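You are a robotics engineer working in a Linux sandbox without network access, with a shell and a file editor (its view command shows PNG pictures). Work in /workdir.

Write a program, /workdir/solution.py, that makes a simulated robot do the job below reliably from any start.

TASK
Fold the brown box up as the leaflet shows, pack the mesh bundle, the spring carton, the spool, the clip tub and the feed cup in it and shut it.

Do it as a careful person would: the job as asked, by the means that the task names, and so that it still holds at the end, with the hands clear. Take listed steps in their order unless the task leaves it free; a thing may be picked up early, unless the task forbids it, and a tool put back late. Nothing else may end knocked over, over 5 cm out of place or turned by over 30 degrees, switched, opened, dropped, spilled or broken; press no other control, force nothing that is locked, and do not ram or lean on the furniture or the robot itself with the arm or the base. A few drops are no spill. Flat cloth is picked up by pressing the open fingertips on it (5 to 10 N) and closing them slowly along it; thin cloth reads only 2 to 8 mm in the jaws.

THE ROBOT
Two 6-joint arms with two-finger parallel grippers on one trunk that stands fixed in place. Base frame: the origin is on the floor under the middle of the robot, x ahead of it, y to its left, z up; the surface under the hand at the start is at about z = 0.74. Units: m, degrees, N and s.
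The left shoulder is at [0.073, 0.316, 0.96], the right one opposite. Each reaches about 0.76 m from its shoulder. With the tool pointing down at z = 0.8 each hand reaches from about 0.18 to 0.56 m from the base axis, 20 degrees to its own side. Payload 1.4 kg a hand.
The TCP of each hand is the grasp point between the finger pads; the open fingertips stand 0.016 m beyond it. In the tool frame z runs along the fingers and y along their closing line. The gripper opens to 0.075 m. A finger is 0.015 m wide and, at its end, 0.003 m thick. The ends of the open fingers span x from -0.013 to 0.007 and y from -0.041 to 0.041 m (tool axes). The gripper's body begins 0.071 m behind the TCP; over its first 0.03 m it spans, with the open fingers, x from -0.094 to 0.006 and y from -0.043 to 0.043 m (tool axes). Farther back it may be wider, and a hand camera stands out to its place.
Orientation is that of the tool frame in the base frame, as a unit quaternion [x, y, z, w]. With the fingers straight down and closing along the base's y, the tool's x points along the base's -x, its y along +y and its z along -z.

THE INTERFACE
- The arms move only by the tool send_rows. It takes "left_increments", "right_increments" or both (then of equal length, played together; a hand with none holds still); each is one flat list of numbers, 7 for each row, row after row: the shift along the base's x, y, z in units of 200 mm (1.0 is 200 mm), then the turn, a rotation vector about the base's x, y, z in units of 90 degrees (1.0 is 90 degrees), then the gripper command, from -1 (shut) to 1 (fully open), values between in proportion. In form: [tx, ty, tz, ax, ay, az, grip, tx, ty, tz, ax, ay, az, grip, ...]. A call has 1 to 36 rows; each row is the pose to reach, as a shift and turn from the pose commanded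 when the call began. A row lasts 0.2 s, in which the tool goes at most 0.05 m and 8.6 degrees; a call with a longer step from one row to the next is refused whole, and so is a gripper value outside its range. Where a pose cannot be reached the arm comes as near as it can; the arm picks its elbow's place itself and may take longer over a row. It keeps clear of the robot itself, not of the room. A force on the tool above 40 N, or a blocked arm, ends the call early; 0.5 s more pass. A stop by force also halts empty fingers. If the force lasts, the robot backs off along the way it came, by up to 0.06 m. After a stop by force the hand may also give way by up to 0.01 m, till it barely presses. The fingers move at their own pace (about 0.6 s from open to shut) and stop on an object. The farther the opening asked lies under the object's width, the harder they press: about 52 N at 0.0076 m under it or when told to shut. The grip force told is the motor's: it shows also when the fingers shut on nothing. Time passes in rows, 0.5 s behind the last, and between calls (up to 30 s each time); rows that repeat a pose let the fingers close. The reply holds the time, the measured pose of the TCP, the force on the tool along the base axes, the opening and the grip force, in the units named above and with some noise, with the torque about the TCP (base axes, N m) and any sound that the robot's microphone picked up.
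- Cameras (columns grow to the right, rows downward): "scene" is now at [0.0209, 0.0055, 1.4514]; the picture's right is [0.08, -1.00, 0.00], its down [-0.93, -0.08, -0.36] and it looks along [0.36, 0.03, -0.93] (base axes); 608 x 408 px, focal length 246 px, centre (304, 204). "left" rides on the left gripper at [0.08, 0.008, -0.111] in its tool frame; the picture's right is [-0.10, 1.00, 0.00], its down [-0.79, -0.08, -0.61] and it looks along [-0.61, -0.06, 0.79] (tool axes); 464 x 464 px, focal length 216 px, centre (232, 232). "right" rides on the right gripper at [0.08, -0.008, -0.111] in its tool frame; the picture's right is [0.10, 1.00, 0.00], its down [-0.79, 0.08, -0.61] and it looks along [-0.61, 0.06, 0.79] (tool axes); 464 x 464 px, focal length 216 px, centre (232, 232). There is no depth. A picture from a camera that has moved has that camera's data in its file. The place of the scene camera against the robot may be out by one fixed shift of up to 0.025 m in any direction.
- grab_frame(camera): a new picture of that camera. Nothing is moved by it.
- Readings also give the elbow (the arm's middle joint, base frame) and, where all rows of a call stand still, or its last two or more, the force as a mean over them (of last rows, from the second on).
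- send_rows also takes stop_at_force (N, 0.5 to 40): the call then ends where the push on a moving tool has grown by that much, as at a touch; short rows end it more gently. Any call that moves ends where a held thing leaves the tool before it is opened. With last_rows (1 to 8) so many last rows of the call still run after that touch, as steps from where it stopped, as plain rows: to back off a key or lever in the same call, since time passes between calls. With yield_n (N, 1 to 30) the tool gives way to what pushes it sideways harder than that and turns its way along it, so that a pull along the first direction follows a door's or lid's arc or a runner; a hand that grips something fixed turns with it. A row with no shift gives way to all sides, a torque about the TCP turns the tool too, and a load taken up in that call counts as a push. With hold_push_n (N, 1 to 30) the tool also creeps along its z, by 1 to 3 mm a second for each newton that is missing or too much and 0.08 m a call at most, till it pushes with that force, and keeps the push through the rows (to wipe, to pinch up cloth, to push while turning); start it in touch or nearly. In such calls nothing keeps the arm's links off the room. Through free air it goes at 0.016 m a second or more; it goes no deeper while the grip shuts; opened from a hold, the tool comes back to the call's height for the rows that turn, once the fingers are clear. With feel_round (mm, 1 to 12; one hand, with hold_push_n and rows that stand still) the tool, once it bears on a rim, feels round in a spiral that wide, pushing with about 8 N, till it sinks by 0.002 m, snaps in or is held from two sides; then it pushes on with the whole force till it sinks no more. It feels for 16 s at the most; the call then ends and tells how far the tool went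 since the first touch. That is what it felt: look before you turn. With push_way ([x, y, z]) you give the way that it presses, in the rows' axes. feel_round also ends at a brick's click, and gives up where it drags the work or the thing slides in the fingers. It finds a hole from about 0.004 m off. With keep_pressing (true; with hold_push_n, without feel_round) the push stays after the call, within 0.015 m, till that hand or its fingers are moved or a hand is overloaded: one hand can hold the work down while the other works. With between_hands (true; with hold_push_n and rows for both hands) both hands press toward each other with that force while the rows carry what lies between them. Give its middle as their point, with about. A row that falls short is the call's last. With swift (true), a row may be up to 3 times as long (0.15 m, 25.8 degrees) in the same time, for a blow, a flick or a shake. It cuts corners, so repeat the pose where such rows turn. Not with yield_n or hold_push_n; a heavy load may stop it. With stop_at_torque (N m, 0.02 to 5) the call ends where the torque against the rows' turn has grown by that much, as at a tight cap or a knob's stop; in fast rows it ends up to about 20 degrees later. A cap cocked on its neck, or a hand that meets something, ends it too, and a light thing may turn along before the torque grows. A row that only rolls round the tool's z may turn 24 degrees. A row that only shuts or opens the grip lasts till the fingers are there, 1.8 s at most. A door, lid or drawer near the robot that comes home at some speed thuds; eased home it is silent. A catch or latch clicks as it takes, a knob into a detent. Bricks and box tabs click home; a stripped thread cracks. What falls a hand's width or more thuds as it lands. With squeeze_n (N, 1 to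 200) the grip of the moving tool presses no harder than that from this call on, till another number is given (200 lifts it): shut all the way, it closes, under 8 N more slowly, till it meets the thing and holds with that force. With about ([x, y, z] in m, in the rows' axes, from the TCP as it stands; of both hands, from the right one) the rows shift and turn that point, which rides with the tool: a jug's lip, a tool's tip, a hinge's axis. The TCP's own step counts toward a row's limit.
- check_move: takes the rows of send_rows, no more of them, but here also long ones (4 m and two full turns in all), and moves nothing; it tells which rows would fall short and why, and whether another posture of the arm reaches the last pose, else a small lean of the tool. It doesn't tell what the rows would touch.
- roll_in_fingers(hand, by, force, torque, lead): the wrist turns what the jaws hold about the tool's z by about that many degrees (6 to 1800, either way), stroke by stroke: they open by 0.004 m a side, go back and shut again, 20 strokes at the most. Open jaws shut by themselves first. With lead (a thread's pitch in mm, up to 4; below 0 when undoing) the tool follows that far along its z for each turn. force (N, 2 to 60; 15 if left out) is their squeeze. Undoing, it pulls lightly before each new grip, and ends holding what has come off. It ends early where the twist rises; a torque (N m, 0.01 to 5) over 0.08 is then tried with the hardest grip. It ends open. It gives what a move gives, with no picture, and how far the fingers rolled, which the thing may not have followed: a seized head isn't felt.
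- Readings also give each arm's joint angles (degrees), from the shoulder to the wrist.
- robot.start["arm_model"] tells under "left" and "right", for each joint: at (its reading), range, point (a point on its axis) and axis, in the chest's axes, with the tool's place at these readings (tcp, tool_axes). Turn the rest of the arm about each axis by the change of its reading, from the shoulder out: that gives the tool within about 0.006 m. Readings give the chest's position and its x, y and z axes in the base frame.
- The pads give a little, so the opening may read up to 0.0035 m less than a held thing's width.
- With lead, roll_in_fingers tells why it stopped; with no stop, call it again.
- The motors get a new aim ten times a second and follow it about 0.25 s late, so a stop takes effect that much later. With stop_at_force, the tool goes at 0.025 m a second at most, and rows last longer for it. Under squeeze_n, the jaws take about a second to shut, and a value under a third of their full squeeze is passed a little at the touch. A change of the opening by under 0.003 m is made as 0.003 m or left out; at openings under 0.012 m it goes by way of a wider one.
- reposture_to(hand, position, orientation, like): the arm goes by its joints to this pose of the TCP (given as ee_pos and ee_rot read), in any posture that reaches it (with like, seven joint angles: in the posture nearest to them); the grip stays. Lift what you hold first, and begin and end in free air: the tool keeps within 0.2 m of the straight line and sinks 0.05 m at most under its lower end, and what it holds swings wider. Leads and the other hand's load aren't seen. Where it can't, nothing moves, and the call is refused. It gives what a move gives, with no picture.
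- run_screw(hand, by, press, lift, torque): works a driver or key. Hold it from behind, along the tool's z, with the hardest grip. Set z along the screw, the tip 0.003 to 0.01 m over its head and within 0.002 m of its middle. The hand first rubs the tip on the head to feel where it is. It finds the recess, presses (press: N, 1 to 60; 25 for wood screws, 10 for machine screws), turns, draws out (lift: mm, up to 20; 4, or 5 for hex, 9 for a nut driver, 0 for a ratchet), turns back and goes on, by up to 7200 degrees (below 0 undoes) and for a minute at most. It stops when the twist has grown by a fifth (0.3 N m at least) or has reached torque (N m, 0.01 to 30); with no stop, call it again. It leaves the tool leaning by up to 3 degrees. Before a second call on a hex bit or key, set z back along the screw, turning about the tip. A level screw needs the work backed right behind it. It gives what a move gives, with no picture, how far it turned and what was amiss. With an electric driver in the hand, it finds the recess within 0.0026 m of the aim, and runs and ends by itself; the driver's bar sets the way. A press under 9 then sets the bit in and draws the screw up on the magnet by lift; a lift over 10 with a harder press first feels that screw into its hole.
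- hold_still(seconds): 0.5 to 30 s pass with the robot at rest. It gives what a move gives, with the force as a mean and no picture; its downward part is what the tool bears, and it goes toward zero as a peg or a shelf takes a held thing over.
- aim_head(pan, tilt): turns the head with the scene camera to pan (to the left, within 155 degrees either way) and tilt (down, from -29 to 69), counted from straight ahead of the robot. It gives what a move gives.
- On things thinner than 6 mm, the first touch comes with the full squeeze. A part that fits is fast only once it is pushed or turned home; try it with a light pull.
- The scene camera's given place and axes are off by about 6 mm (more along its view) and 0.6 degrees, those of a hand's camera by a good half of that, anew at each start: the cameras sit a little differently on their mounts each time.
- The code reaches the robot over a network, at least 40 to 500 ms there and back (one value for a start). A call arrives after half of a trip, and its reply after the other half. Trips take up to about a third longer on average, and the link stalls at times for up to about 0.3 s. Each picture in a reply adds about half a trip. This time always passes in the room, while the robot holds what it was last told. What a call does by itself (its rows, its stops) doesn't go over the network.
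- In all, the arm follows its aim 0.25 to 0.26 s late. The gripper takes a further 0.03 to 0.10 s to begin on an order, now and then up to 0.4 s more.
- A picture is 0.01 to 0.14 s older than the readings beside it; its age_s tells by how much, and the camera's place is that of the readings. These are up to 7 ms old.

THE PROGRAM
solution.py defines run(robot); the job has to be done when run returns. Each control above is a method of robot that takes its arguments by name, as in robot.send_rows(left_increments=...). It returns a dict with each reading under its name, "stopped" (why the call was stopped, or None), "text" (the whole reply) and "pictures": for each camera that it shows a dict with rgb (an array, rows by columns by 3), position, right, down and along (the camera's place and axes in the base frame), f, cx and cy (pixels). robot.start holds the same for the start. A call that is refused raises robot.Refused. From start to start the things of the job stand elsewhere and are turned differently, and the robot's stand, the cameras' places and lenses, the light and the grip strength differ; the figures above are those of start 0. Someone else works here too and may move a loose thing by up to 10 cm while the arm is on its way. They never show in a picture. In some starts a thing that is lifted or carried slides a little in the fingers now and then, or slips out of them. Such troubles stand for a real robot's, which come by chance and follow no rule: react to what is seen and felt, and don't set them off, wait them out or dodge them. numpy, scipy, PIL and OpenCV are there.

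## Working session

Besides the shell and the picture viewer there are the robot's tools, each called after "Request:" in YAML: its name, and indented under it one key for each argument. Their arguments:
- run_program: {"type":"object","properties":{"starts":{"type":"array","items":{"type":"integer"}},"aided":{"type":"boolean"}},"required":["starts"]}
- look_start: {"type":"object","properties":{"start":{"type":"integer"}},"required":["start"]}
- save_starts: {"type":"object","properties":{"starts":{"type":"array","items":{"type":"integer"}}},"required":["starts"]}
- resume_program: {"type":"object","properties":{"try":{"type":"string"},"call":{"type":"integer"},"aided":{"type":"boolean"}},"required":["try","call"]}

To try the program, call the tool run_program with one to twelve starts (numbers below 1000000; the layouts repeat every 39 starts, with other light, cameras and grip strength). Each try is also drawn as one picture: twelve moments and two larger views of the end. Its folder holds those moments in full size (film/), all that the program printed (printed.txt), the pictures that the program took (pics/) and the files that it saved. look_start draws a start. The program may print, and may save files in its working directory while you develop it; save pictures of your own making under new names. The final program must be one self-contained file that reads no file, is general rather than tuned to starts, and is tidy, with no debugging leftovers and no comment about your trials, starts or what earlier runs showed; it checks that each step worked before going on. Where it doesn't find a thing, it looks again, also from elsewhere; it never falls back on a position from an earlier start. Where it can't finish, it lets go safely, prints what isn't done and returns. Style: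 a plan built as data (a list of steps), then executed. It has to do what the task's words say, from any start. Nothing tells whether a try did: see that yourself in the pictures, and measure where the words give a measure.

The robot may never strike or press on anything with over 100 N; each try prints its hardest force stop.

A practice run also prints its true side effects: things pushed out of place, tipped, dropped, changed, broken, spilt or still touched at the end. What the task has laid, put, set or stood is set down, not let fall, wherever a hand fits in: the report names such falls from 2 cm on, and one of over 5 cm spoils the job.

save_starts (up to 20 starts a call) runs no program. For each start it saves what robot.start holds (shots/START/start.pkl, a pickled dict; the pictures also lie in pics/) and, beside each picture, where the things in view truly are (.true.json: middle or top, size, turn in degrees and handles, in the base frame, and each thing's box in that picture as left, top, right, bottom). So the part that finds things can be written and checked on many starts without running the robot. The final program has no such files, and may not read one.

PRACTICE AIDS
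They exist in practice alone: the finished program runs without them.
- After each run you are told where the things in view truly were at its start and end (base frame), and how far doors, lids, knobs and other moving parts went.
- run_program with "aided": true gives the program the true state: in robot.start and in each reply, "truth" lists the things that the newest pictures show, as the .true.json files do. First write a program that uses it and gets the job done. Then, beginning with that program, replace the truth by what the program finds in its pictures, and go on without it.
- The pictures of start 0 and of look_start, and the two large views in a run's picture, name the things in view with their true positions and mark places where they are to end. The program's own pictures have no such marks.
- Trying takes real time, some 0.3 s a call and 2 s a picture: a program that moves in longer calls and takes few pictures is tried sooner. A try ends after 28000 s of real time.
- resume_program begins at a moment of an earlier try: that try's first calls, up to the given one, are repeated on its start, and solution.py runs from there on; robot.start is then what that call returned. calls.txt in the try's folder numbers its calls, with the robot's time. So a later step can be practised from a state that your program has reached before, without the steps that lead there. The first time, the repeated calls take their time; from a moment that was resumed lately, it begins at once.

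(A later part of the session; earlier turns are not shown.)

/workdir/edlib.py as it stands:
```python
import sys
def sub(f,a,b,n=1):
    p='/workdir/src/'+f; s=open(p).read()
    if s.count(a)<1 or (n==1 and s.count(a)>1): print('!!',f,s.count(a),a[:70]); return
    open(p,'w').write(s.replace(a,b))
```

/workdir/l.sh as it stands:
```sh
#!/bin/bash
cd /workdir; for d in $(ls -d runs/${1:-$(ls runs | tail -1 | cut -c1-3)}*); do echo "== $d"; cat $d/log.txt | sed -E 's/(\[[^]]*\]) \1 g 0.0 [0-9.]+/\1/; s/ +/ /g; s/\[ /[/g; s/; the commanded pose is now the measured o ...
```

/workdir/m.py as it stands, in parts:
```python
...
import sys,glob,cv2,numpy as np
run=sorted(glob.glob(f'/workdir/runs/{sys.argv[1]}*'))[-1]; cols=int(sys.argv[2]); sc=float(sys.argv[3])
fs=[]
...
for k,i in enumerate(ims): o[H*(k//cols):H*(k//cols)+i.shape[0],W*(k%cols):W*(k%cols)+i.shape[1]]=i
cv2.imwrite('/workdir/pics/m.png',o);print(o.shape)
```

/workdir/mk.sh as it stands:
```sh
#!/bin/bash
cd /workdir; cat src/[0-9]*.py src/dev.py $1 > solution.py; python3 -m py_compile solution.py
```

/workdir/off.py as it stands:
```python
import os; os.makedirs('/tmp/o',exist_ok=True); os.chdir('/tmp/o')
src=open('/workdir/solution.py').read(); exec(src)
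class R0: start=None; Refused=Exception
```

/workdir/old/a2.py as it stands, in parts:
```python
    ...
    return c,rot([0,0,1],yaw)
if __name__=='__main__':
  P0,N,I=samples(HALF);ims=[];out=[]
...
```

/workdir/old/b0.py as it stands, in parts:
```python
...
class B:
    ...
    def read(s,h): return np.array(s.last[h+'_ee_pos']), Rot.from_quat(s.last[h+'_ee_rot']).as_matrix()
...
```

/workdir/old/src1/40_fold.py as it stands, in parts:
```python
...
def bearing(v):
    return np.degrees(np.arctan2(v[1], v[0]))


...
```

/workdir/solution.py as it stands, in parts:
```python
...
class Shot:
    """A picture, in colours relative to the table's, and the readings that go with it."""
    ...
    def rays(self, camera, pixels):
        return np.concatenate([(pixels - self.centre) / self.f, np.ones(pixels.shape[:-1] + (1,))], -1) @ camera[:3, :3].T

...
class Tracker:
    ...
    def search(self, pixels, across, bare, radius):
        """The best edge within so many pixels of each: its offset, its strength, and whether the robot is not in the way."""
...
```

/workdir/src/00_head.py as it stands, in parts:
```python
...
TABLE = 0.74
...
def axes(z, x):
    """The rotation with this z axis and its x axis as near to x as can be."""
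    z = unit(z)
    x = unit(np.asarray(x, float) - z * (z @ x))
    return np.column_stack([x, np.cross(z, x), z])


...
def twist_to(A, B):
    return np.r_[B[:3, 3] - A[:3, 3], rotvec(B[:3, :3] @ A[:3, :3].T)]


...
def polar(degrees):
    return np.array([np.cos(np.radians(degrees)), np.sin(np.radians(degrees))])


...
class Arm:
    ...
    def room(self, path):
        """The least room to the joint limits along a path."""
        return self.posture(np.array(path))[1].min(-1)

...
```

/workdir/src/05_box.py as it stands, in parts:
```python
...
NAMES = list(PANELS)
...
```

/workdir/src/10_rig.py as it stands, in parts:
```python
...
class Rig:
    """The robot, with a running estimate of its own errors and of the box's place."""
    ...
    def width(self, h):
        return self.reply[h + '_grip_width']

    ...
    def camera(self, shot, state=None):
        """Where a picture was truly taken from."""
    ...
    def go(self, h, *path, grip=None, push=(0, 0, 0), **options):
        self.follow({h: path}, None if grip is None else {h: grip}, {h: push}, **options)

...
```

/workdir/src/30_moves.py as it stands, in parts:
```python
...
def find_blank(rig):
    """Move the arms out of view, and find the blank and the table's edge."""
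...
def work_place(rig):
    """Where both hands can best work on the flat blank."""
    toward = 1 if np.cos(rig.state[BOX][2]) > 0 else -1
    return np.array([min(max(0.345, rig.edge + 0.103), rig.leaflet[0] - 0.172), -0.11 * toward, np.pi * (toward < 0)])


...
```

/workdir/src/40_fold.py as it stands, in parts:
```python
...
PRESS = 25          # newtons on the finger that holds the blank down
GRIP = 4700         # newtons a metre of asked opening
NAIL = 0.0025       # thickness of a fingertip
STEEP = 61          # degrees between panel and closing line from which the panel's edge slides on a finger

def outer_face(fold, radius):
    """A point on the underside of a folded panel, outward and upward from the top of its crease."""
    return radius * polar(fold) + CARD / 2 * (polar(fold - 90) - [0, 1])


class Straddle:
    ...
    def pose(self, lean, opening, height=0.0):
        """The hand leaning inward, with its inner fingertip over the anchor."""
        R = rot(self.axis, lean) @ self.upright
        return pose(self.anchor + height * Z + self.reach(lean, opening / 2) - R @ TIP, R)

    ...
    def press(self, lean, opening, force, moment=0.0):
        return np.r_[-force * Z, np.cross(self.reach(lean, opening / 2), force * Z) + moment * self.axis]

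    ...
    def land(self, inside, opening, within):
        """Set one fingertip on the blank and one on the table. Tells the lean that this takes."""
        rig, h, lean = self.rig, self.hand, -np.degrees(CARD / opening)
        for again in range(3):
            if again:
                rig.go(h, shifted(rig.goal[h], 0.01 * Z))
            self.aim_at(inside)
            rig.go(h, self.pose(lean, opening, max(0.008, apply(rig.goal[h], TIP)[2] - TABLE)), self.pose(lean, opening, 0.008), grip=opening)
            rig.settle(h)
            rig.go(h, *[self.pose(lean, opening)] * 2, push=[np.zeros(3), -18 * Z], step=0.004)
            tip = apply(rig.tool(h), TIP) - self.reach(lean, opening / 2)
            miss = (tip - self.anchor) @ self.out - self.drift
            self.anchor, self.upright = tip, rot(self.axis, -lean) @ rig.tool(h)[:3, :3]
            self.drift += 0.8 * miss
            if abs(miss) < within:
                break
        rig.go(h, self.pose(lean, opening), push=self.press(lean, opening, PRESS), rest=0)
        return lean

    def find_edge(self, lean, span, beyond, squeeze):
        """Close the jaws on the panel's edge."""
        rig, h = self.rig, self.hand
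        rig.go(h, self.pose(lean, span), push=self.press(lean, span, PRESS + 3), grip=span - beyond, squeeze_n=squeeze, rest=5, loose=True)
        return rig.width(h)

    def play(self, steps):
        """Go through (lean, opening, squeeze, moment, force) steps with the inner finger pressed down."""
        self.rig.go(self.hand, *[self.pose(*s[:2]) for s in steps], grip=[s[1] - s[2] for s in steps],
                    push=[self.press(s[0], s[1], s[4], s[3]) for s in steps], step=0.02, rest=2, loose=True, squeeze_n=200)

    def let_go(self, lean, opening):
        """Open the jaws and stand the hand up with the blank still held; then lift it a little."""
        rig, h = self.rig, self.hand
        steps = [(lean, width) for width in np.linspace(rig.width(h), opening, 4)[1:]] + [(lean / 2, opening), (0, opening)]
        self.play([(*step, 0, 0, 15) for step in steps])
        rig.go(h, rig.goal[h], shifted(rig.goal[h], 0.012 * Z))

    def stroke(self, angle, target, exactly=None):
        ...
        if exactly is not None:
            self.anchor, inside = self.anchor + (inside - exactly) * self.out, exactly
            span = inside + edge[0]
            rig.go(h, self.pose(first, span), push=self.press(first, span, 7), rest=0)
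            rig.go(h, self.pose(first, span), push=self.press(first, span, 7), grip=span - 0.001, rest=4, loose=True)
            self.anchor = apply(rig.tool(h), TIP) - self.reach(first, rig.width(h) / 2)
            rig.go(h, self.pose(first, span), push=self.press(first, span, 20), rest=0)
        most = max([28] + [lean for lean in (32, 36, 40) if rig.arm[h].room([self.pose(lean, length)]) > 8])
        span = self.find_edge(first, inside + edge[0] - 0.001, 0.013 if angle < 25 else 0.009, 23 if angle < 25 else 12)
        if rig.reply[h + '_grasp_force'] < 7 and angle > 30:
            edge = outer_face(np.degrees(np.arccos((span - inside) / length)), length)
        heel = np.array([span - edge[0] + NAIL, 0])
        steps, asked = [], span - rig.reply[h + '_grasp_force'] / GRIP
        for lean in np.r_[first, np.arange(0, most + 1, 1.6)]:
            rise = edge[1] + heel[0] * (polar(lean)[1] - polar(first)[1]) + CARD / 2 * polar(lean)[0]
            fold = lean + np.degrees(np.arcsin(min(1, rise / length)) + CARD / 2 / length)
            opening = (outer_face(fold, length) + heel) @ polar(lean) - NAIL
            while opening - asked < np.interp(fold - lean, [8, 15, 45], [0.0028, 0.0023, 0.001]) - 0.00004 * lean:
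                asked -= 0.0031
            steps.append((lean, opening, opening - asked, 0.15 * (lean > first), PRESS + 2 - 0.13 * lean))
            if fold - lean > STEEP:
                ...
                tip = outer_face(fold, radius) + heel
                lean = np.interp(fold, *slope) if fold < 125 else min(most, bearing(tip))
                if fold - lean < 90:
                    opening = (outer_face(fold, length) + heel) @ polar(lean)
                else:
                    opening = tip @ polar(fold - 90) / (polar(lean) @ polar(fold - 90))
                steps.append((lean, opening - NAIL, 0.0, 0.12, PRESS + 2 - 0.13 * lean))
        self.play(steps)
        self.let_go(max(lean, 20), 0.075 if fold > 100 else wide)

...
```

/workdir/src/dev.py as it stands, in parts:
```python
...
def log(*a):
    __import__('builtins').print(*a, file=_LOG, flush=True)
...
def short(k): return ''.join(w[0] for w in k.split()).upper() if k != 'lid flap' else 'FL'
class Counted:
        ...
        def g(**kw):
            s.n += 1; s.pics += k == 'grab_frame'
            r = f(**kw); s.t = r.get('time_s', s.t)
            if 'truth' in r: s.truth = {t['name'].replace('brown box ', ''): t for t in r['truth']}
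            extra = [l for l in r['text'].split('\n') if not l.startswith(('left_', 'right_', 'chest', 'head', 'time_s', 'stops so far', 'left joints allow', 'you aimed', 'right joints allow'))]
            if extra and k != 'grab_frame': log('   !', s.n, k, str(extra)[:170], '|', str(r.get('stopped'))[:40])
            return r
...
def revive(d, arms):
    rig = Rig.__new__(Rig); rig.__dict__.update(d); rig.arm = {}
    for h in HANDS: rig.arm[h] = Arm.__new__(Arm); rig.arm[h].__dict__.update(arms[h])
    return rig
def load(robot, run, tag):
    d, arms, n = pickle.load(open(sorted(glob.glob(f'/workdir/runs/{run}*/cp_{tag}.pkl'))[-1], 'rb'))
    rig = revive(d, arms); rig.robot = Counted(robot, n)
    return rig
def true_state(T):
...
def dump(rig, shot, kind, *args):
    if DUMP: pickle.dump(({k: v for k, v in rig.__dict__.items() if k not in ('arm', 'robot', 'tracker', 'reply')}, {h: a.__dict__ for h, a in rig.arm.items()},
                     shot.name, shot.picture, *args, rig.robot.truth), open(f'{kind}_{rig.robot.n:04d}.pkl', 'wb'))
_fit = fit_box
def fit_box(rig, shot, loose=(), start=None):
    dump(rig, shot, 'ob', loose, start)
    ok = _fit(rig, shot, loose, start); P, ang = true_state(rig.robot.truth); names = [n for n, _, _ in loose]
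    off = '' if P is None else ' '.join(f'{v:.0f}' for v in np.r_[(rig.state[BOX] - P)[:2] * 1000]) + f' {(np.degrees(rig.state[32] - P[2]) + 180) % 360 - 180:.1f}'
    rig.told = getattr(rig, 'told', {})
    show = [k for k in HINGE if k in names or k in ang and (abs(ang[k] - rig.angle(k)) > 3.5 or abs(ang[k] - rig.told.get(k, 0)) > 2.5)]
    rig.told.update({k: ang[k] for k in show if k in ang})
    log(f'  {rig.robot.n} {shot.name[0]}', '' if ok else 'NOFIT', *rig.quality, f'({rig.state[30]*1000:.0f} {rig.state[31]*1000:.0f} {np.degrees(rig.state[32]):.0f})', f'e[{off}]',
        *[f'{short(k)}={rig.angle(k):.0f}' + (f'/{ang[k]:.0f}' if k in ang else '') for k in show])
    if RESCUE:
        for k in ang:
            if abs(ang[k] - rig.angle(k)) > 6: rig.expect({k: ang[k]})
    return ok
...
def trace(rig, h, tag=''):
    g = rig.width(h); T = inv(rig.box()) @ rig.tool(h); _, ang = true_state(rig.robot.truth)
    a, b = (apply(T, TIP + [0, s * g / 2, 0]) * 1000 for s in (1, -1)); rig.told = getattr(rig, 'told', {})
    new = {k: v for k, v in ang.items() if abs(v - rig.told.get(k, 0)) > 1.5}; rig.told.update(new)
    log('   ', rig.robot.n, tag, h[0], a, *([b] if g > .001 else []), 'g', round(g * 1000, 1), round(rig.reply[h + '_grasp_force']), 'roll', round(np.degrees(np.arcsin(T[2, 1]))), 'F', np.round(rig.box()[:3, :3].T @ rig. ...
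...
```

```bash
cd /workdir && cat > g.sh <<'E'
#!/bin/bash
# g.sh RUN START FROM TO : log between steps
cd /workdir; awk -v a="#$3" -v b="#$(( ${4:-$3} + 1 ))" '$1==a{p=1} $1==b{p=0} p' runs/$1*_start$2/log.txt | sed -E 's/ +/ /g; s/\[ /[/g; s/; the commanded pose is now the measured one//; s/\| stopped.*//; s/send_rows //; s/roll //' | cut -c1-${W:-170}
E
cat > s.sh <<'E'
#!/bin/bash
# s.sh RUN : troubles of each start
cd /workdir; for d in runs/$1*; do echo "== $d"; grep -E '^#|PRINT|Error|File' $d/log.txt | sed -E 's/; the commanded pose.*//; s/ +/ /g; s/stopped in row/row/; s/PRINT [^:]*:/ -/; s/the force on the tool passed its limit at//; s/\(the readings.*//' | cut -c1-110 | awk '/^#/{h=$0; next} {if(h)print h; h=""; print} END{print h}'; done; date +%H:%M
E
chmod +x g.sh s.sh; ./g.sh 093 0 9 12; ./g.sh 093 4 10 11; ./g.sh 093 25 10 11
```

```text
#9 square the blank @76 t159
 79 l 131 0.86 (384 139 185) e[4 4 0.9]
 88 l 136 0.82 (355 114 183) e[5 2 1.1]
 PRINT square the blank: the box did not follow
 92 s 295 0.99 (355 115 183) e[5 3 1.1]
 94 l 129 0.82 (355 115 183) e[5 2 0.9]
 102 l 130 0.81 (350 110 183) e[4 1 0.7]
#10 start the inner wall's crease @102 t212
 104 l 102 0.82 (348 113 183) e[3 3 0.8] IW=-0/-0
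 118 l 84 0.77 (347 114 183) e[2 2 0.6] IW=13/14
 132 l 80 0.68 (347 114 182) e[2 2 0.5] IW=22/23
#11 fold the left side up @133 t283
 135 l 122 0.82 (349 115 183) e[4 3 0.9] LS=-1/0
 146 l 79 0.8 (350 115 182) e[3 3 0.7] LS=11/13
 156 l 81 0.79 (350 114 183) e[3 3 0.8] LS=11/14
 167 l 85 0.8 (352 114 183) e[3 3 0.8] LS=11/14
 178 l 84 0.8 (351 114 183) e[2 3 0.9] LS=13/15
 188 l 73 0.75 (349 115 183) e[6 5 0.9] LS=37/25
 199 l 65 0.68 (344 112 183) e[3 3 0.9] LS=40/38
 208 l NOFIT 22 0.41 (344 112 183) e[2 3 0.8] LS=40/70
 208 l NOFIT 7 0.16 (344 112 183) e[2 3 0.8] LS=70/70
 PRINT fold the left side up: the box is not to be made out
 212 s 271 0.99 (346 112 183) e[4 3 0.9]
 214 l 92 0.82 (347 113 183) e[5 4 0.7] LS=71/70
 221 l 56 0.6 (347 111 183) e[4 2 0.6] LS=80/78
 231 l 56 0.68 (350 112 183) e[4 2 0.6] LS=84/82 LFE=0/-4 LBE=-0/-4
#12 fold the right side up @232 t528
 234 l 80 0.81 (351 110 183) e[4 1 1.2] RS=3/0
 ! 235 ["left hand out of reach, approached as far as the arm can: row 2 (row 2: the arm would meet the robot's body; short by 0.016 m and 1.0 degrees)"] | None
 PRINT fold the right side up: out of reach
 241 s 276 0.99 (351 112 183) e[4 3 1.1] LFE=0/-4
 243 l 80 0.81 (351 110 183) e[4 1 1.2] RS=4/0
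 ! 244 ["left hand out of reach, approached as far as the arm can: row 2 (row 2: the arm would meet the robot's body; short by 0.015 m and 1.0 degrees)"] | None
 PRINT fold the right side up: out of reach
 250 s 277 0.99 (350 112 183) e[4 3 1.2] LFE=0/-4
 252 l 83 0.84 (350 111 183) e[4 2 1.3] RS=4/0
 ! 253 ["left hand out of reach, approached as far as the arm can: row 2 (row 2: the arm would meet the robot's body; short by 0.015 m and 1.0 degrees)"] | None
 PRINT fold the right side up: out of reach
 259 s 277 0.99 (350 112 183) e[3 3 1.2] LFE=0/-4
 261 l 79 0.81 (350 111 183) e[3 2 1.3] RS=4/0
 ! 262 ["left hand out of reach, approached as far as the arm can: row 2 (row 2: the arm would meet the robot's body; short by 0.009 m and 0.0 degrees)"] | None
 PRINT fold the right side up: out of reach
 PRINT Not done: fold the right side up; square the blank; turn the front ears in; crease the inner wall; straighten the left side; straighten the right side; raise the f
#end @267 t598 pics 50
#10 start the inner wall's crease @111 t198
 115 r 123 0.85 (336 -110 -2) e[0 -15 -0.8] IW=-0/0
 128 r 86 0.83 (334 -111 -1) e[-1 -15 -0.6] IW=11/13
 140 r 90 0.86 (333 -113 -1) e[-2 -15 -0.6] IW=20/22
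 154 r 87 0.82 (333 -113 -1) e[-2 -15 -0.7] IW=32/32
#11 fold the left side up @155 t298
 ! 156 ["stopped in row 21 (right hand): the arm was blocked (arm near the robot's body)"] 
 PRINT fold the left side up: stopped in row 21 (right hand): the arm was blocked (arm near the robot's body)
 162 s 327 0.99 (334 -112 -1) e[-1 -14 -1.0]
 ! 163 ["right hand out of reach, approached as far as the arm can: row 19 (row 19: the arm would meet the robot's body; short by 0.01 m and 0.0 degrees)"] | None
 PRINT fold the left side up: out of reach
 169 s 335 0.99 (334 -112 -1) e[-1 -13 -1.0]
 ! 170 ["right hand out of reach, approached as far as the arm can: row 18 (row 18: the arm would meet the robot's body; short by 0.003 m and 1.0 degrees)"] | None
 PRINT fold the left side up: out of reach
 176 s 336 0.99 (334 -112 -1) e[-1 -13 -1.0]
 ! 177 ["right hand out of reach, approached as far as the arm can: row 19 (row 19: the arm would meet the robot's body; short by 0.01 m and 0.0 degrees)"] | None
 PRINT fold the left side up: out of reach
 PRINT Not done: fold the left side up; fold the right side up; square the blank; turn the front ears in; crease the inner wall; straighten the left side; straighten the 
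#end @182 t355 pics 35
#10 start the inner wall's crease @93 t165
 95 l 157 0.88 (355 112 180) e[4 -2 -0.8] IW=0/-0
 106 l 110 0.76 (354 113 180) e[4 -3 -0.6] IW=11/13
 120 l 108 0.74 (354 114 180) e[3 -2 -0.6] IW=20/22
 132 l 100 0.72 (354 116 179) e[3 -3 -0.8] IW=30/31
#11 fold the left side up @133 t248
 135 l 156 0.8 (353 116 180) e[2 -2 -0.6] LS=-1/0
 146 l 97 0.72 (355 114 179) e[2 -4 -0.8] LS=12/14
 157 l 100 0.7 (356 114 179) e[2 -4 -0.5] LS=13/15
 ! 162 ['stopped in row 29 (left hand): the arm was blocked (hand on something outside)'] 
 PRINT fold the left side up: stopped in row 29 (left hand): the arm was blocked (hand on something outside)
 168 s 335 0.99 (356 115 179) e[2 -2 -0.6]
 170 l 146 0.84 (356 116 180) e[2 -2 -0.5] LS=16/16
 181 l 89 0.74 (355 113 180) e[3 -3 -0.7] LS=35/30
 ! 187 ['stopped in row 1 (left hand): the force on the tool passed its limit at 40 N (the readings are from after the stop)'] 
 PRINT fold the left side up: stopped in row 1 (left hand): the force on the tool passed its limit at 40 N (the readings are from after the stop)
 193 s 334 0.99 (355 114 180) e[3 -2 -0.5]
 195 l 141 0.83 (355 115 180) e[2 -2 -0.5] LS=31/30
 ! 202 ['stopped in row 2 (left hand): the force on the tool passed its limit at 40 N (the readings are from after the stop)'] 
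 PRINT fold the left side up: stopped in row 2 (left hand): the force on the tool passed its limit at 40 N (the readings are from after the stop)
 208 s 334 0.99 (355 115 180) e[2 -2 -0.5]
 210 l 143 0.81 (356 115 180) e[2 -2 -0.5] LS=30/30
 ! 216 ['stopped in row 2 (left hand): the force on the tool passed its limit at 40 N (the readings are from after the stop)'] 
 PRINT fold the left side up: stopped in row 2 (left hand): the force on the tool passed its limit at 40 N (the readings are from after the stop)
 PRINT Not done: fold the left side up; fold the right side up; square the blank; turn the front ears in; crease the inner wall; straighten the left side; straighten the 
#end @221 t424 pics 39
```

```bash
cd /workdir && ls old/src1; diff <(sed -n '/def land/,/def press_over/p' old/src1/*fold*.py) <(sed -n '/def land/,/def press_over/p' src/40_fold.py); ls runs | tail -22 | tr '\n' ' '; grep -l 'LS=' runs/08*/log.txt
```

```text
00_head.py
05_box.py
10_rig.py
20_see.py
40_fold.py
45_ears.py
50_front.py
60_lid.py
dev.py
4,5c4,5
<         for _ in range(3):
<             if self.down:
---
>         for again in range(3):
>             if again:
8c8
<             rig.travel(h, self.pose(lean, opening, 0.008), 0.008 if self.down else 0.085, opening)
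---
>             rig.go(h, self.pose(lean, opening, max(0.008, apply(rig.goal[h], TIP)[2] - TABLE)), self.pose(lean, opening, 0.008), grip=opening)
11c11
<             tip, self.down = apply(rig.tool(h), TIP) - self.reach(lean, opening / 2), True
---
>             tip = apply(rig.tool(h), TIP) - self.reach(lean, opening / 2)
24d23
<         trace(rig, h, 'close')
27,36c26,29
<     def play(self, steps, force=PRESS, quiet=False):
<         """Go through (lean, opening, squeeze, moment) steps with the inner finger pressed down."""
<         for k in range(0, len(steps), CHUNK):
<             part = steps[k:k + CHUNK]
<             stopped = self.rig.go(self.hand, *[self.pose(*s[:2]) for s in part], grip=[s[1] - s[2] for s in part],
<                                   push=[self.press(s[0], s[1], s[4] if len(s) > 4 else force + (2 - 0.13 * s[0]) * (force > 20), s[3]) for s in part], step=0.02, rest=2,
<                                   loose=True, squeeze_n=200)
<             if not quiet: trace(self.rig, self.hand, np.round(np.multiply(part[-1][:4], [1, 1000, 1000, 100])))
<             if stopped:
<                 return stopped
---
>     def play(self, steps):
>         """Go through (lean, opening, squeeze, moment, force) steps with the inner finger pressed down."""
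>         self.rig.go(self.hand, *[self.pose(*s[:2]) for s in steps], grip=[s[1] - s[2] for s in steps],
>                     push=[self.press(s[0], s[1], s[4], s[3]) for s in steps], step=0.02, rest=2, loose=True, squeeze_n=200)
39,43c32
<         """Open the jaws and stand the hand up, with the blank still held."""
<         widths = np.linspace(self.rig.width(self.hand), opening, 4)[1:]
<         self.play([(lean, w, 0, 0) for w in widths] + [(lean / 2, opening, 0, 0), (0, opening, 0, 0)], 15, quiet=True)
< 
<     def leave(self):
---
>         """Open the jaws and stand the hand up with the blank still held; then lift it a little."""
45,46c34,36
<         rig.go(h, rig.goal[h], shifted(rig.goal[h], 0.01 * Z), shifted(rig.goal[h], 0.075 * Z))
<         self.down = False
---
>         steps = [(lean, width) for width in np.linspace(rig.width(h), opening, 4)[1:]] + [(lean / 2, opening), (0, opening)]
>         self.play([(*step, 0, 0, 15) for step in steps])
>         rig.go(h, rig.goal[h], shifted(rig.goal[h], 0.012 * Z))
62d51
<             trace(rig, h, 'slid')
77c66
<             steps.append((lean, opening, opening - asked, 0.15 * (lean > first)))
---
>             steps.append((lean, opening, opening - asked, 0.15 * (lean > first), PRESS + 2 - 0.13 * lean))
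80d68
<         log('   plan', round(heel[0] * 1000), lean, round(fold), round(opening * 1000, 1), round(asked * 1000, 1))
91c79
<                 steps.append((lean, opening - NAIL, 0.0, 0.12))
---
>                 steps.append((lean, opening - NAIL, 0.0, 0.12, PRESS + 2 - 0.13 * lean))
94d81
<         return fold
075_start25 076_start25 077_start25 078_start25 079_start25 080_start25 081_start25 082_start25 083_start25 084_start25 085_start25 086_start25 087_start25 088_start25 089_start25 090_start25 091_start25 092_start0 092_start4 093_start0 093_start25 093_start4 runs/080_start25/log.txt
runs/081_start25/log.txt
runs/082_start25/log.txt
runs/083_start25/log.txt
runs/084_start25/log.txt
runs/085_start25/log.txt
runs/086_start25/log.txt
runs/087_start25/log.txt
runs/088_start25/log.txt
runs/089_start25/log.txt
```

```bash
cd /workdir && grep -vE "^ +[0-9]+ +\[|close|slid" runs/084_start25/log.txt | sed -E 's/ +/ /g' | cut -c1-110 | head -40; sed -E 's/ +/ /g' runs/085_start25/log.txt | cut -c1-130 | head -50
cat > e.py <<'E'
def run(robot):
    rig = Rig(Counted(robot)); find_blank(rig); h='left'
    for y in (0.0, 0.11, 0.22):
      for z in (0.755, 0.81):
        out=[]
        for yaw in (0,45,90,135,180,225,270,315):
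          for lean in (0,):
            R = axes(-Z,[*polar(yaw),0])
            Ts=[pose([x,y,z],R) for x in np.arange(0.31,0.139,-0.005)]
            if rig.arm[h].room(Ts[:1])<0: out.append('  -'); continue
            rows=[float(v) for T in Ts for v in np.r_[twist_to(rig.aim[h], T) / np.repeat([0.2, np.pi / 2], 3),1]]
            r=robot.check_move(left_increments=rows)
            if (y,z,yaw)==(0.11,0.755,90): log(r['text'][:900])
            m=re.search(r"rows? (\d+)", r['text'])
            out.append(f"{yaw}:{round(Ts[int(m.group(1))-1][0,3]*1000) if m else 'ok'}{'b' if 'body' in r['text'] else ''}")
        log(y,z,*out)
E
./mk.sh e.py
```

```text
STATE box 397 138 180.0 FW=89 IW=99 LFE=90 LS=89 LF=89 RBE=87 RFE=90 RLW=75 RS=89 WT=80
0.5 4 23 44.2/18.7 3.7/4.7/20.9 8.8/10.2/18.8 12.5/14.0/20.2 17.8/15.6/15.4 21.2/18.2/14.5 24.8/21.1/12.7 29.3
STATE box 397 138 180.0 FW=89 IW=99 LFE=90 LS=89 LF=89 RBE=87 RFE=90 RLW=75 RS=89 WT=80
left lid wing right 1 30.249358124876856
 close r [-77.2 217.3 -7. ] [-120. 218. -9.5] g 42.9 20.1 roll 3.3 F [-2 -1 25] box 399 138 -179.8 
 plan 10 40.0 52 39.1 38.6
 [16. 42. 3. 15.] r [-74.2 216.3 -5. ] [-114.4 216.9 5.8] g 41.6 13.1 roll -15.0 F [-3 -1 22] box 399 138 -179.8 LLW=24
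 [35. 40. 1. 15.] r [-72.4 216.9 -4.5] [-103.7 217.5 16.7] g 37.8 0.1 roll -34.0 F [ 0 -1 21] box 399 138 -179.8 LLW=11
 [40. 39. 0. 15.] r [-72.1 216.5 -4.4] [-101.5 217. 19.3] g 37.8 0.1 roll -38.9 F [-1 -1 19] box 399 138 -179.8 LLW=11
 rest box 399 138 -179.8 LLW=11
 close r [-71.8 216.1 -6.4] [-120.3 216.2 -8.9] g 48.6 19.2 roll 2.9 F [-1 -1 25] box 400 137 -179.8 LLW=11
 plan 16 40.0 70 40.3 38.3
 [16. 46. 2. 15.] r [-68.4 214.7 -5.1] [-112.2 214.8 6.9] g 45.4 4.1 roll -15.4 F [-3 -1 24] box 400 137 -179.8 LLW=38
 [35. 42. 0. 15.] r [-66.2 215. -4.7] [-99.4 215.2 17.7] g 40.0 0.1 roll -34.1 F [-1 0 22] box 400 137 -179.8 LLW=16
 [40. 40. 2. 15.] r [-66.1 215.2 -4.6] [-96.9 214.9 20.4] g 39.7 0.2 roll -39.2 F [ 1 0 21] box 400 137 -179.8 LLW=16
 rest box 400 137 -179.8 LLW=16
 close r [-72.9 215.8 -6. ] [-120.3 216.2 -7. ] g 47.4 12.4 roll 1.3 F [ 1 1 25] box 401 137 -179.8 LLW=18
 plan 16 40.0 74 38.4 38.6
 [16. 45. 3. 15.] r [-69. 215.5 -5. ] [-109.7 215.8 7.6] g 42.6 2.9 roll -17.2 F [-3 0 22] box 401 137 -179.8 LLW=46
 ! 488 send_rows ['stopped in row 14 (right hand): the arm was blocked (hand on something outside); the commanded pose is now the 
 [35. 40. 1. 15.] r [-80.5 215.3 3.5] [-110.4 216.2 27. ] g 38.1 0.2 roll -38.1 F [0 0 2] box 400 138 179.8 LLW=26
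 rest box 399 139 179.8 LLW=26
 close r [-53.6 215.6 -5.3] [-118.8 214.4 -7.8] g 65.3 8.7 roll 2.2 F [ 2 1 26] box 398 139 179.0 LLW=26
 plan 36 25.6 89 46.1 44.8
 [16. 56. 2. 15.] r [-53.5 215.7 -4.2] [-105.4 215.4 10.1] g 53.8 0.7 roll -15.4 F [-2 -1 23] box 398 139 179.2 LLW=59
 [29. 39. 0. 12.] r [-58.7 215.4 -3.7] [-93.3 215.5 16.5] g 40.0 4.8 roll -30.2 F [-2 -1 20] box 398 139 179.2 LLW=81
 ! 504 send_rows ['stopped in row 11 (right hand): the arm was blocked (hand on something outside); the commanded pose is now the 
 [35. 27. 0. 12.] r [-86.6 212.2 5.4] [-107.4 212.1 22. ] g 26.6 1.8 roll -38.7 F [-1 0 2] box 394 141 177.0 LLW=71
box 390 144 176.0 LLW=50
box 390 144 176.0 LLW=50
 rooms [-54. -68.1 -35.8 -75.7 -31. -75.7 -26.3 -68.1 -45.4 -54. -59.6 -35.8 -32.2 -14.5]
 ! 517 send_rows ['left hand out of reach, approached as far as the arm can: row 2 (row 2: the arm would meet the other arm; short
 ! 518 send_rows ['left hand out of reach, approached as far as the arm can: row 1 (row 1: the arm would meet the other arm; short
box 383 145 177.1 BW=-2 LBE=3 LLW=50 LS=92
 ! 520 send_rows ['right hand out of reach, approached as far as the arm can: row 1 (row 1: the arm would meet the other arm; shor
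CHECKPOINT wings call 520
```

Request:
resume_program:
  try: "093_start25"
  call: 1

```text
start 25: the program ran to its end; ended at 7 s after 35 calls; force stops 0; side effects: none; picture: runs/094_start25/film.png
truly, at the start (base frame, m): brown box middle [0.378, 0.141, 0.741], turned -178.0 degrees; mesh bundle middle [0.301, 0.398, 0.75], turned -98.0 degrees; brown box inside top [0.379, 0.139, 0.743], turned -178.0 degrees; spring carton middle [0.365, -0.343, 0.753], turned -99.0 degrees; spool middle [0.402, 0.428, 0.752], turned 62.0 degrees; clip tub middle [0.54, 0.387, 0.754], turned -44.0 degrees; feed cup middle [0.518, -0.258, 0.755], turned 28.0 degrees; brown box wall top middle [0.375, 0.274, 0.741], turned to -0.0 degrees (shut 90.0, open 0.0); brown box inner wall middle [0.374, 0.299, 0.741], turned to 0.0 degrees (shut 90.0, open 0.0); brown box front wall middle [0.376, 0.249, 0.741], turned to -0.0 degrees (shut 90.0, open 0.0); brown box right front ear middle [0.263, 0.248, 0.741], turned to -0.0 degrees (shut 90.0, open 0.0); brown box right side middle [0.265, 0.138, 0.741], turned to 0.0 degrees (shut 90.0, open 0.0); brown box left front ear middle [0.488, 0.254, 0.741], turned to -0.0 degrees (shut 90.0, open 0.0); brown box left side middle [0.492, 0.144, 0.741], turned to 0.0 degrees (shut 90.0, open 0.0); brown box lid flap middle [0.387, -0.169, 0.741], turned to 0.0 degrees (shut 90.0, open 0.0); brown box back wall middle [0.381, 0.033, 0.741], turned to -0.0 degrees (shut 90.0, open 0.0)
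truly, at the end (base frame, m): brown box middle [0.378, 0.141, 0.741], turned -178.0 degrees; mesh bundle middle [0.301, 0.398, 0.75], turned -98.0 degrees; brown box inside top [0.379, 0.139, 0.743], turned -178.0 degrees; spring carton middle [0.365, -0.343, 0.753], turned -99.0 degrees; spool middle [0.402, 0.428, 0.752], turned 62.0 degrees; clip tub middle [0.54, 0.387, 0.754], turned -44.0 degrees; feed cup middle [0.518, -0.258, 0.755], turned 28.0 degrees; brown box right front ear middle [0.263, 0.248, 0.741], turned to -0.0 degrees (shut 90.0, open 0.0); brown box inner wall middle [0.374, 0.299, 0.741], turned to 0.0 degrees (shut 90.0, open 0.0); brown box wall top middle [0.375, 0.274, 0.741], turned to -0.0 degrees (shut 90.0, open 0.0); brown box front wall middle [0.376, 0.249, 0.741], turned to -0.0 degrees (shut 90.0, open 0.0); brown box right side middle [0.265, 0.138, 0.741], turned to 0.0 degrees (shut 90.0, open 0.0); brown box lid flap middle [0.387, -0.169, 0.741], turned to 0.0 degrees (shut 90.0, open 0.0); brown box left front ear middle [0.488, 0.254, 0.741], turned to -0.0 degrees (shut 90.0, open 0.0)
truly, parts that move: brown box wall top turns from 90 (shut) to 0 (open) degrees: -0 at the start, -0 to -0 on the way, -0 at the end; brown box inner wall turns from 90 (shut) to 0 (open) degrees: 0 at the start, 0 to 0 on the way, 0 at the end; brown box front wall turns from 90 (shut) to 0 (open) degrees: -0 at the start, -0 to -0 on the way, -0 at the end; brown box right front ear turns from 90 (shut) to 0 (open) degrees: -0 at the start, -0 to -0 on the way, -0 at the end; brown box right side turns from 90 (shut) to 0 (open) degrees: 0 at the start, 0 to 0 on the way, 0 at the end; brown box left front ear turns from 90 (shut) to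 0 (open) degrees: -0 at the start, -0 to -0 on the way, -0 at the end; brown box left side turns from 90 (shut) to 0 (open) degrees: 0 at the start, 0 to 0 on the way, 0 at the end; brown box lid flap turns from 90 (shut) to 0 (open) degrees: 0 at the start, 0 to 0 on the way, 0 at the end
```

```bash
cd /workdir && cat runs/094*/log.txt | cut -c1-900
```

```text
  3 s  289 0.97 (393 157 182) e[]
0.0 0.755   - 45:265b 90:220b 135:210b 180:165b 225:205b   -   -
0.0 0.81   - 45:245b 90:215b 135:205b 180:165b 225:205b   -   -
left hand would fall short: row 19, 20, 21, 22, 23, 24, 25, 26, 27, 28, 29, 30, 31, 32, 33, 34, 35 (row 19: the arm would meet the robot's body; short by 0.007 m and 0.0 degrees; no clear posture reaches the last pose from here)
0.11 0.755   - 45:265b 90:220b 135:205b 180:165b 225:205b   -   -
0.11 0.81   - 45:245b 90:215b 135:205b 180:165b 225:205b   -   -
0.22 0.755   - 45:265b 90:220b 135:205b 180:195b 225:205b 270:220b   -
0.22 0.81   - 45:245b 90:215b 135:205b 180:165b 225:205b 270:215b   -
```

```bash
cd /workdir && cat > /tmp/t.py <<'E'
exec(open('/workdir/off.py').read())
import builtins, json; P=builtins.print
d,arms,name,pic,*_=pickle.load(open('/workdir/runs/092_start4/ob_0046.pkl','rb')); rig=revive(d,arms)
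sh=Shot(rig,name,pic); cam=rig.camera(sh)
r=sh.rays(cam,np.array([(286,165),(444,178),(287,44),(478,55)],float)); o=cam[:3,3]
f=o+r[:2]*((TABLE-o[2])/r[:2,2:]); w=np.linalg.norm(f[0]-f[1]); P(f*1000,w, rig.leaflet*1000, rig.edge)
for z in np.arange(0.95,1.08,0.02):
    t=o+r[2:]*((z-o[2])/r[2:,2:]); P(z,t.ravel()*1000,np.linalg.norm(t[0]-t[1]))
E
python3 /tmp/t.py
python3 - <<'E'
exec(open('/workdir/edlib.py').read())
s=open('/workdir/src/40_fold.py').read()
a=s.index("        steps, asked = [], span"); b=s.index("        self.let_go(max(lean, 20)")
new='''        lean, fold, asked, loose = first, angle, span - rig.reply[h + '_grasp_force'] / GRIP, 0
        while lean < most and fold - lean < STEEP and loose < 2:
            squeeze = GRIP * (rig.width(h) - asked) + force / 2 * polar(lean)[1]
            if squeeze < NEED and asked == rig.grip[h]:
                asked, loose = min(asked, rig.width(h) + 0.001) - 0.0031, loose + 1 if squeeze < 2.5 else 0
            else:
                lean += 2.5
            rig.go(h, self.pose(lean, rig.width(h)), grip=asked, push=self.press(lean, rig.width(h), force, 0.15), squeeze_n=200, rest=1, loose=True)
            fold = lean + np.degrees(np.arccos(np.clip((rig.width(h) + NAIL - heel[0] * polar(lean)[0]) / length, -1, 1)))
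            trace(rig, h, f'l{lean:.0f} a{asked*1000:.1f} S{squeeze:.0f} f{fold:.0f}')
        if fold - lean > STEEP and not loose:
            radius, steps = 0.62 * length, []
            slope = [fold, max(125, fold + 1)], [lean, min(most, bearing(outer_face(125, radius) + heel))]
            for fold in np.linspace(fold, target, 16)[1:]:
                tip = outer_face(fold, radius) + heel
                lean = np.interp(fold, *slope) if fold < 125 else min(most, bearing(tip))
                if fold - lean < 90:
                    opening = (outer_face(fold, length) + heel) @ polar(lean)
                else:
                    opening = tip @ polar(fold - 90) / (polar(lean) @ polar(fold - 90))
                steps.append((lean, opening - NAIL, 0.0, 0.12, force - 0.1 * lean))
            self.play(steps)
'''
s=s[:a]+new+s[b:]
s=s.replace("STEEP = 61 ","NEED = 10\nSTEEP = 61 ")
s=s.replace('''    def find_edge(self, lean, span, beyond, squeeze):''','''    def find_edge(self, lean, span, beyond, squeeze, force):''').replace("self.press(lean, span, PRESS + 3)","self.press(lean, span, force)")
s=s.replace("""        span = self.find_edge(first, inside + edge[0] - 0.001, 0.013 if angle < 25 else 0.009, 23 if angle < 25 else 12)
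""","""        force = np.interp(angle, [6, 30], [27, 21])
        span = self.find_edge(first, inside + edge[0] - 0.001, 0.013 if angle < 25 else 0.009, np.interp(angle, [6, 25], [23, 12]), force + 1)
""").replace("push=self.press(lean, opening, PRESS), rest=0)","push=self.press(lean, opening, 20), rest=0)")
open('/workdir/src/40_fold.py','w').write(s)
sub('30_moves.py',"min(max(0.345, rig.edge + 0.103), rig.leaflet[0] - 0.172)","min(max(0.372, rig.edge + 0.103), rig.leaflet[0] - 0.15)")
E
echo "def run(robot): dev_run(robot, 11, 11, '093_start25')" > e.py; ./mk.sh e.py
```

```text
[[ 543.2   39.7  740. ]
 [ 491.6 -385.4  740. ]] 0.4281907788256485 [ 520. -388.   52.] 0.186
0.95 [ 762.1   27.8  950.   709.6 -436.6  950. ] 0.4674056172431742
0.97 [ 733.5   26.7  970.   683.  -419.4  970. ] 0.448920391528708
0.99 [ 704.8   25.6  990.   656.4 -402.1  990. ] 0.43043516581424174
1.01 [ 676.1   24.5 1010.   629.8 -384.9 1010. ] 0.4119499400997756
1.03 [ 647.4   23.4 1030.   603.2 -367.6 1030. ] 0.3934647143853093
1.05 [ 618.8   22.3 1050.   576.6 -350.4 1050. ] 0.3749794886708431
1.07 [ 590.1   21.1 1070.   550.  -333.1 1070. ] 0.35649426295637676
```

Request:
resume_program:
  try: "093_start25"
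  call: 133
  aided: true

```text
start 25: the program ran to its end; ended at 461 s after 124 calls; force stops 0; side effects: none; picture: runs/095_start25/film.png
truly, at the start (base frame, m): brown box middle [0.378, 0.141, 0.741], turned -178.0 degrees; mesh bundle middle [0.301, 0.398, 0.75], turned -98.0 degrees; brown box inside top [0.379, 0.139, 0.743], turned -178.0 degrees; spring carton middle [0.365, -0.343, 0.753], turned -99.0 degrees; spool middle [0.402, 0.428, 0.752], turned 62.0 degrees; clip tub middle [0.54, 0.387, 0.754], turned -44.0 degrees; feed cup middle [0.518, -0.258, 0.755], turned 28.0 degrees; brown box wall top middle [0.375, 0.274, 0.741], turned to -0.0 degrees (shut 90.0, open 0.0); brown box inner wall middle [0.374, 0.299, 0.741], turned to 0.0 degrees (shut 90.0, open 0.0); brown box front wall middle [0.376, 0.249, 0.741], turned to -0.0 degrees (shut 90.0, open 0.0); brown box right front ear middle [0.263, 0.248, 0.741], turned to -0.0 degrees (shut 90.0, open 0.0); brown box right side middle [0.265, 0.138, 0.741], turned to 0.0 degrees (shut 90.0, open 0.0); brown box left front ear middle [0.488, 0.254, 0.741], turned to -0.0 degrees (shut 90.0, open 0.0); brown box left side middle [0.492, 0.144, 0.741], turned to 0.0 degrees (shut 90.0, open 0.0); brown box lid flap middle [0.387, -0.169, 0.741], turned to 0.0 degrees (shut 90.0, open 0.0); brown box back wall middle [0.381, 0.033, 0.741], turned to -0.0 degrees (shut 90.0, open 0.0)
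truly, at the end (base frame, m): brown box middle [0.339, 0.114, 0.742], turned 180.0 degrees; mesh bundle middle [0.498, 0.468, 0.75], turned -180.0 degrees; brown box inside top [0.339, 0.112, 0.743], turned 180.0 degrees; spring carton middle [0.449, -0.375, 0.753], turned 1.0 degrees; spool middle [0.402, 0.428, 0.752], turned 62.0 degrees; clip tub middle [0.54, 0.387, 0.754], turned -44.0 degrees; feed cup middle [0.364, -0.379, 0.755], turned 28.0 degrees; brown box inner wall middle [0.339, 0.269, 0.753], turned to 31.0 degrees (shut 90.0, open 0.0); brown box right front ear middle [0.226, 0.225, 0.742], turned to 0.4 degrees (shut 90.0, open 0.0); brown box wall top middle [0.339, 0.247, 0.742], turned to -0.5 degrees (shut 90.0, open 0.0); brown box front wall middle [0.339, 0.222, 0.742], turned to 0.5 degrees (shut 90.0, open 0.0); brown box lid flap middle [0.338, -0.196, 0.741], turned to 0.0 degrees (shut 90.0, open 0.0); brown box left front ear middle [0.435, 0.224, 0.762], turned to -4.6 degrees (shut 90.0, open 0.0); brown box right side middle [0.225, 0.114, 0.742], turned to 0.2 degrees (shut 90.0, open 0.0); brown box right lid wing middle [0.235, -0.1, 0.742], turned to 0.1 degrees (shut 90.0, open 0.0); brown box lid middle [0.338, -0.097, 0.741], turned to 0.0 degrees (shut 90.0, open 0.0)
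truly, parts that move: brown box wall top turns from 90 (shut) to 0 (open) degrees: -0 at the start, -1.4 to 1.5 on the way, -0.5 at the end; brown box inner wall turns from 90 (shut) to 0 (open) degrees: 0 at the start, 0 to 68.8 on the way, 31 at the end; brown box front wall turns from 90 (shut) to 0 (open) degrees: -0 at the start, -0.7 to 0.7 on the way, 0.5 at the end; brown box right front ear turns from 90 (shut) to 0 (open) degrees: -0 at the start, -0 to 0.4 on the way, 0.4 at the end; brown box right side turns from 90 (shut) to 0 (open) degrees: 0 at the start, 0 to 0.2 on the way, 0.2 at the end; brown box left front ear turns from 90 (shut) to 0 (open) degrees: -0 at the start, -22.2 to -0 on the way, -4.6 at the end; brown box left side turns from 90 (shut) to 0 (open) degrees: 0 at the start, 0 to 144.3 on the way, 82.3 at the end; brown box lid flap turns from 90 (shut) to 0 (open) degrees: 0 at the start, 0 to 0 on the way, 0 at the end
```

```bash
cd /workdir && ./l.sh | sed -E 's/ l \[[^]]*\] \[[^]]*\]//; s/ -?[0-9]+ F / F/' | head -120
```

```text
== runs/095_start25
#11 fold the left side up @133 t0
 135 l 156 0.82 (353 116 180) e[3 -2 -0.6] LS=-1/0
 143 l-1 a45.6 S20 f1 g 49.9 21 F[-2 1 25] LS=3
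 144 l2 a45.6 S20 f9 g 49.6 20 F[-3 1 24] LS=6
 145 l4 a45.6 S19 f11 g 49.6 20 F[-2 0 25] LS=9
 146 l7 a45.6 S20 f16 g 49.3 18 F[-3 1 25] LS=12
 147 l9 a45.6 S19 f20 g 49.0 17 F[-2 1 25] LS=15
 148 l12 a45.6 S18 f22 g 49.0 16 F[-3 1 25] LS=18
 149 l14 a45.6 S19 f27 g 48.6 15 F[-2 1 25] LS=20
 150 l17 a45.6 S18 f30 g 48.3 14 F[-2 0 25] LS=24
 151 l19 a45.6 S17 f34 g 48.0 11 F[-2 -1 25] LS=26
 152 l22 a45.6 S16 f37 g 47.7 10 F[-3 -1 25] LS=29
 153 l24 a45.6 S15 f40 g 47.4 9 F[-3 1 26] LS=32
 154 l27 a45.6 S14 f42 g 47.4 7 F[-2 0 24] LS=35
 155 l29 a45.6 S15 f46 g 47.0 6 F[-3 0 24] LS=38
 156 l32 a45.6 S13 f48 g 46.7 3 F[-2 2 21] LS=40
 157 l34 a45.6 S12 f57 g 44.8 0 F[-1 -1 20] LS=16
 158 l34 a42.5 S4 f69 g 40.6 0 F[-1 0 20]
 159 l34 a38.5 S-1 f78 g 36.5 0 F[-1 0 20]
 160 l34 a34.4 S-2 f85 g 32.3 0 F[-3 0 19]
 163 l 105 0.71 (355 114 179) e[2 -4 -0.7] LS=13/16
 171 l0 a58.5 S15 f14 g 61.4 13 F[-1 1 24] LS=20
 172 l3 a58.5 S13 f18 g 61.1 11 F[-2 1 23] LS=23
 173 l5 a58.5 S13 f22 g 60.8 9 F[-2 1 23] LS=27
 174 l8 a58.5 S12 f26 g 60.2 6 F[-1 0 23] LS=31
 175 l8 a55.4 S9 f40 g 55.7 3 F[-2 0 23] LS=29
 176 l8 a52.3 S3 f42 g 55.0 12 F[-2 0 23]
 177 l10 a52.3 S14 f45 g 54.7 10 F[-1 0 22] LS=34
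 178 l13 a52.3 S13 f48 g 54.1 8 F[-2 0 23] LS=37
 179 l15 a52.3 S11 f51 g 53.8 4 F[-3 1 23] LS=41
 180 l18 a52.3 S10 f54 g 53.1 2 F[-4 0 24] LS=44
 181 l18 a49.2 S7 f60 g 50.2 6 F[-2 0 23]
 182 l18 a46.1 S8 f66 g 47.0 5 F[-2 0 21] LS=40
 183 l18 a43.0 S8 f72 g 43.8 3 F[-2 -2 21] LS=37
 184 l18 a39.9 S7 f77 g 40.3 3 F[-3 0 21] LS=35
 185 l18 a36.8 S5 f79 g 39.0 14 F[-4 -1 21]
 189 l NOFIT 49 0.39 (355 114 179) e[19 -2 -1.0] LS=13/26
 189 l 86 0.6 (334 111 180) e[-2 -5 -0.4] LS=6/26
 196 l0 a66.2 S12 f27 g 67.8 8 F[-2 0 22] LS=32
 197 l0 a63.1 S7 f38 g 63.4 1 F[-2 1 21]
 198 l0 a60.0 S1 f42 g 61.4 6 F[-3 1 21] LS=36
 199 l0 a56.9 S6 f48 g 58.2 6 F[-2 1 20] LS=40
 200 l0 a53.8 S6 f54 g 55.0 4 F[-2 1 22] LS=43
 201 l0 a50.7 S6 f59 g 51.8 4 F[-3 1 20] LS=47
 202 l0 a47.6 S5 f64 g 48.3 3 F[-3 1 21] LS=53
 206 l NOFIT 41 0.36 (334 111 180) e[0 -3 -0.4] LS=26/62
 206 l NOFIT 12 0.07 (334 111 180) e[0 -3 -0.4] LS=62/62
 PRINT fold the left side up: the box is not to be made out
 210 s 323 0.96 (331 113 180) e[-2 -1 0.3]
 212 l 91 0.61 (335 113 180) e[2 -2 -0.7] LS=63/62
 222 l NOFIT 58 0.5 (335 113 180) e[0 -1 -0.4] LS=63/76
 222 l NOFIT 19 0.13 (335 113 180) e[0 -1 -0.4] LS=76/76
 PRINT fold the left side up: the box is not to be made out
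 226 s 300 0.9 (332 113 180) e[-3 -1 0.4] IW=37/31
 228 l 89 0.61 (337 112 180) e[2 -2 -0.5] IW=36/31 LS=77/76
 238 l NOFIT 40 0.33 (337 112 180) e[0 -2 -0.5] IW=36/31 LS=77/80 LFE=0/-3 LBE=-0/-3
 238 l NOFIT 29 0.24 (337 112 180) e[0 -2 -0.5] IW=36/31 LS=77/80
 PRINT fold the left side up: the box is not to be made out
 242 s 279 0.86 (340 112 179) e[3 -2 -0.5]
 244 l 89 0.65 (340 112 179) e[3 -2 -0.7] LS=79/80
 254 l NOFIT 65 0.43 (340 112 179) e[1 -2 -0.7] LS=79/82 LFE=0/-5 LBE=-0/-5
 254 l NOFIT 24 0.19 (340 112 179) e[1 -2 -0.7] LS=79/82 LFE=0/-5 LBE=-0/-5
 PRINT fold the left side up: the box is not to be made out
 PRINT Not done: fold the left side up
#end @257 t461 pics 13
19:30
```

```bash
cd /workdir && cat > v.py <<'E'
#!/usr/bin/env python3
"""v.py RUN cols scale n... : redo fits of dumped pictures and draw them"""
import sys
exec(open('/workdir/off.py').read())
import builtins; P=builtins.print
def redo(f):
    d,arms,name,pic,loose,start,truth=pickle.load(open(f,'rb')); rig=revive(d,arms); sh=Shot(rig,name,pic)
    ok=_fit(rig,sh,loose,start); return rig,sh,pic,loose,truth,ok
def draw(f,sc):
    rig,sh,pic,loose,truth,ok=redo(f); t=rig.tracker; _,ang=true_state(truth)
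    im=cv2.resize(pic['rgb'][...,::-1],None,fx=sc,fy=sc,interpolation=cv2.INTER_CUBIC)
    if hasattr(t,'last'):
        panel,pix,bare,fits,free,near=t.last
        for p,b,g,fr,n in zip(pix,bare,fits,free,near):
            cv2.circle(im,tuple(np.round((p+.5)*sc-.5).astype(int)),1,(0,255,0) if g else (255,255,0) if n and not b else (255,0,255) if not b else (0,0,255) if fr else (255,0,0),-1)
    if sh.name!='scene': im=im[::-1,::-1].copy()
    txt=f"{f[-8:-4]} {ok} {rig.quality} "+' '.join(f"{short(n)}={np.degrees(t.folds[NAMES.index(n)-1]):.0f}/{ang.get(n,-99):.0f}" for n,_,_ in loose)
    cv2.putText(im,txt.replace('np.int64','').replace('np.float64',''),(3,14),0,0.45,(0,255,255),1); return im
if __name__=='__main__':
    run=sorted(glob.glob(f'/workdir/runs/{sys.argv[1]}*'))[-1]; cols=int(sys.argv[2]); sc=float(sys.argv[3])
    ims=[draw(f'{run}/ob_{int(n):04d}.pkl',sc) for n in sys.argv[4:]]
    H=max(i.shape[0] for i in ims);W=max(i.shape[1] for i in ims)
    o=np.zeros((H*(-(-len(ims)//cols)),W*min(cols,len(ims)),3),np.uint8)
    for k,i in enumerate(ims): o[H*(k//cols):H*(k//cols)+i.shape[0],W*(k%cols):W*(k%cols)+i.shape[1]]=i
    cv2.imwrite('/workdir/pics/m.png',o)
E
chmod +x v.py; python3 - <<'E'
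exec(open('/workdir/edlib.py').read())
sub('dev.py',"    dump(rig, shot, 'ob', loose, start)\n","    dump(rig, shot, 'ob' if start is None or not os.path.exists(f'ob_{rig.robot.n:04d}.pkl') else 'oc', loose, start)\n")
E
./v.py 095 3 1 135 163 212 228 222 254
```

```text
(no output)
```

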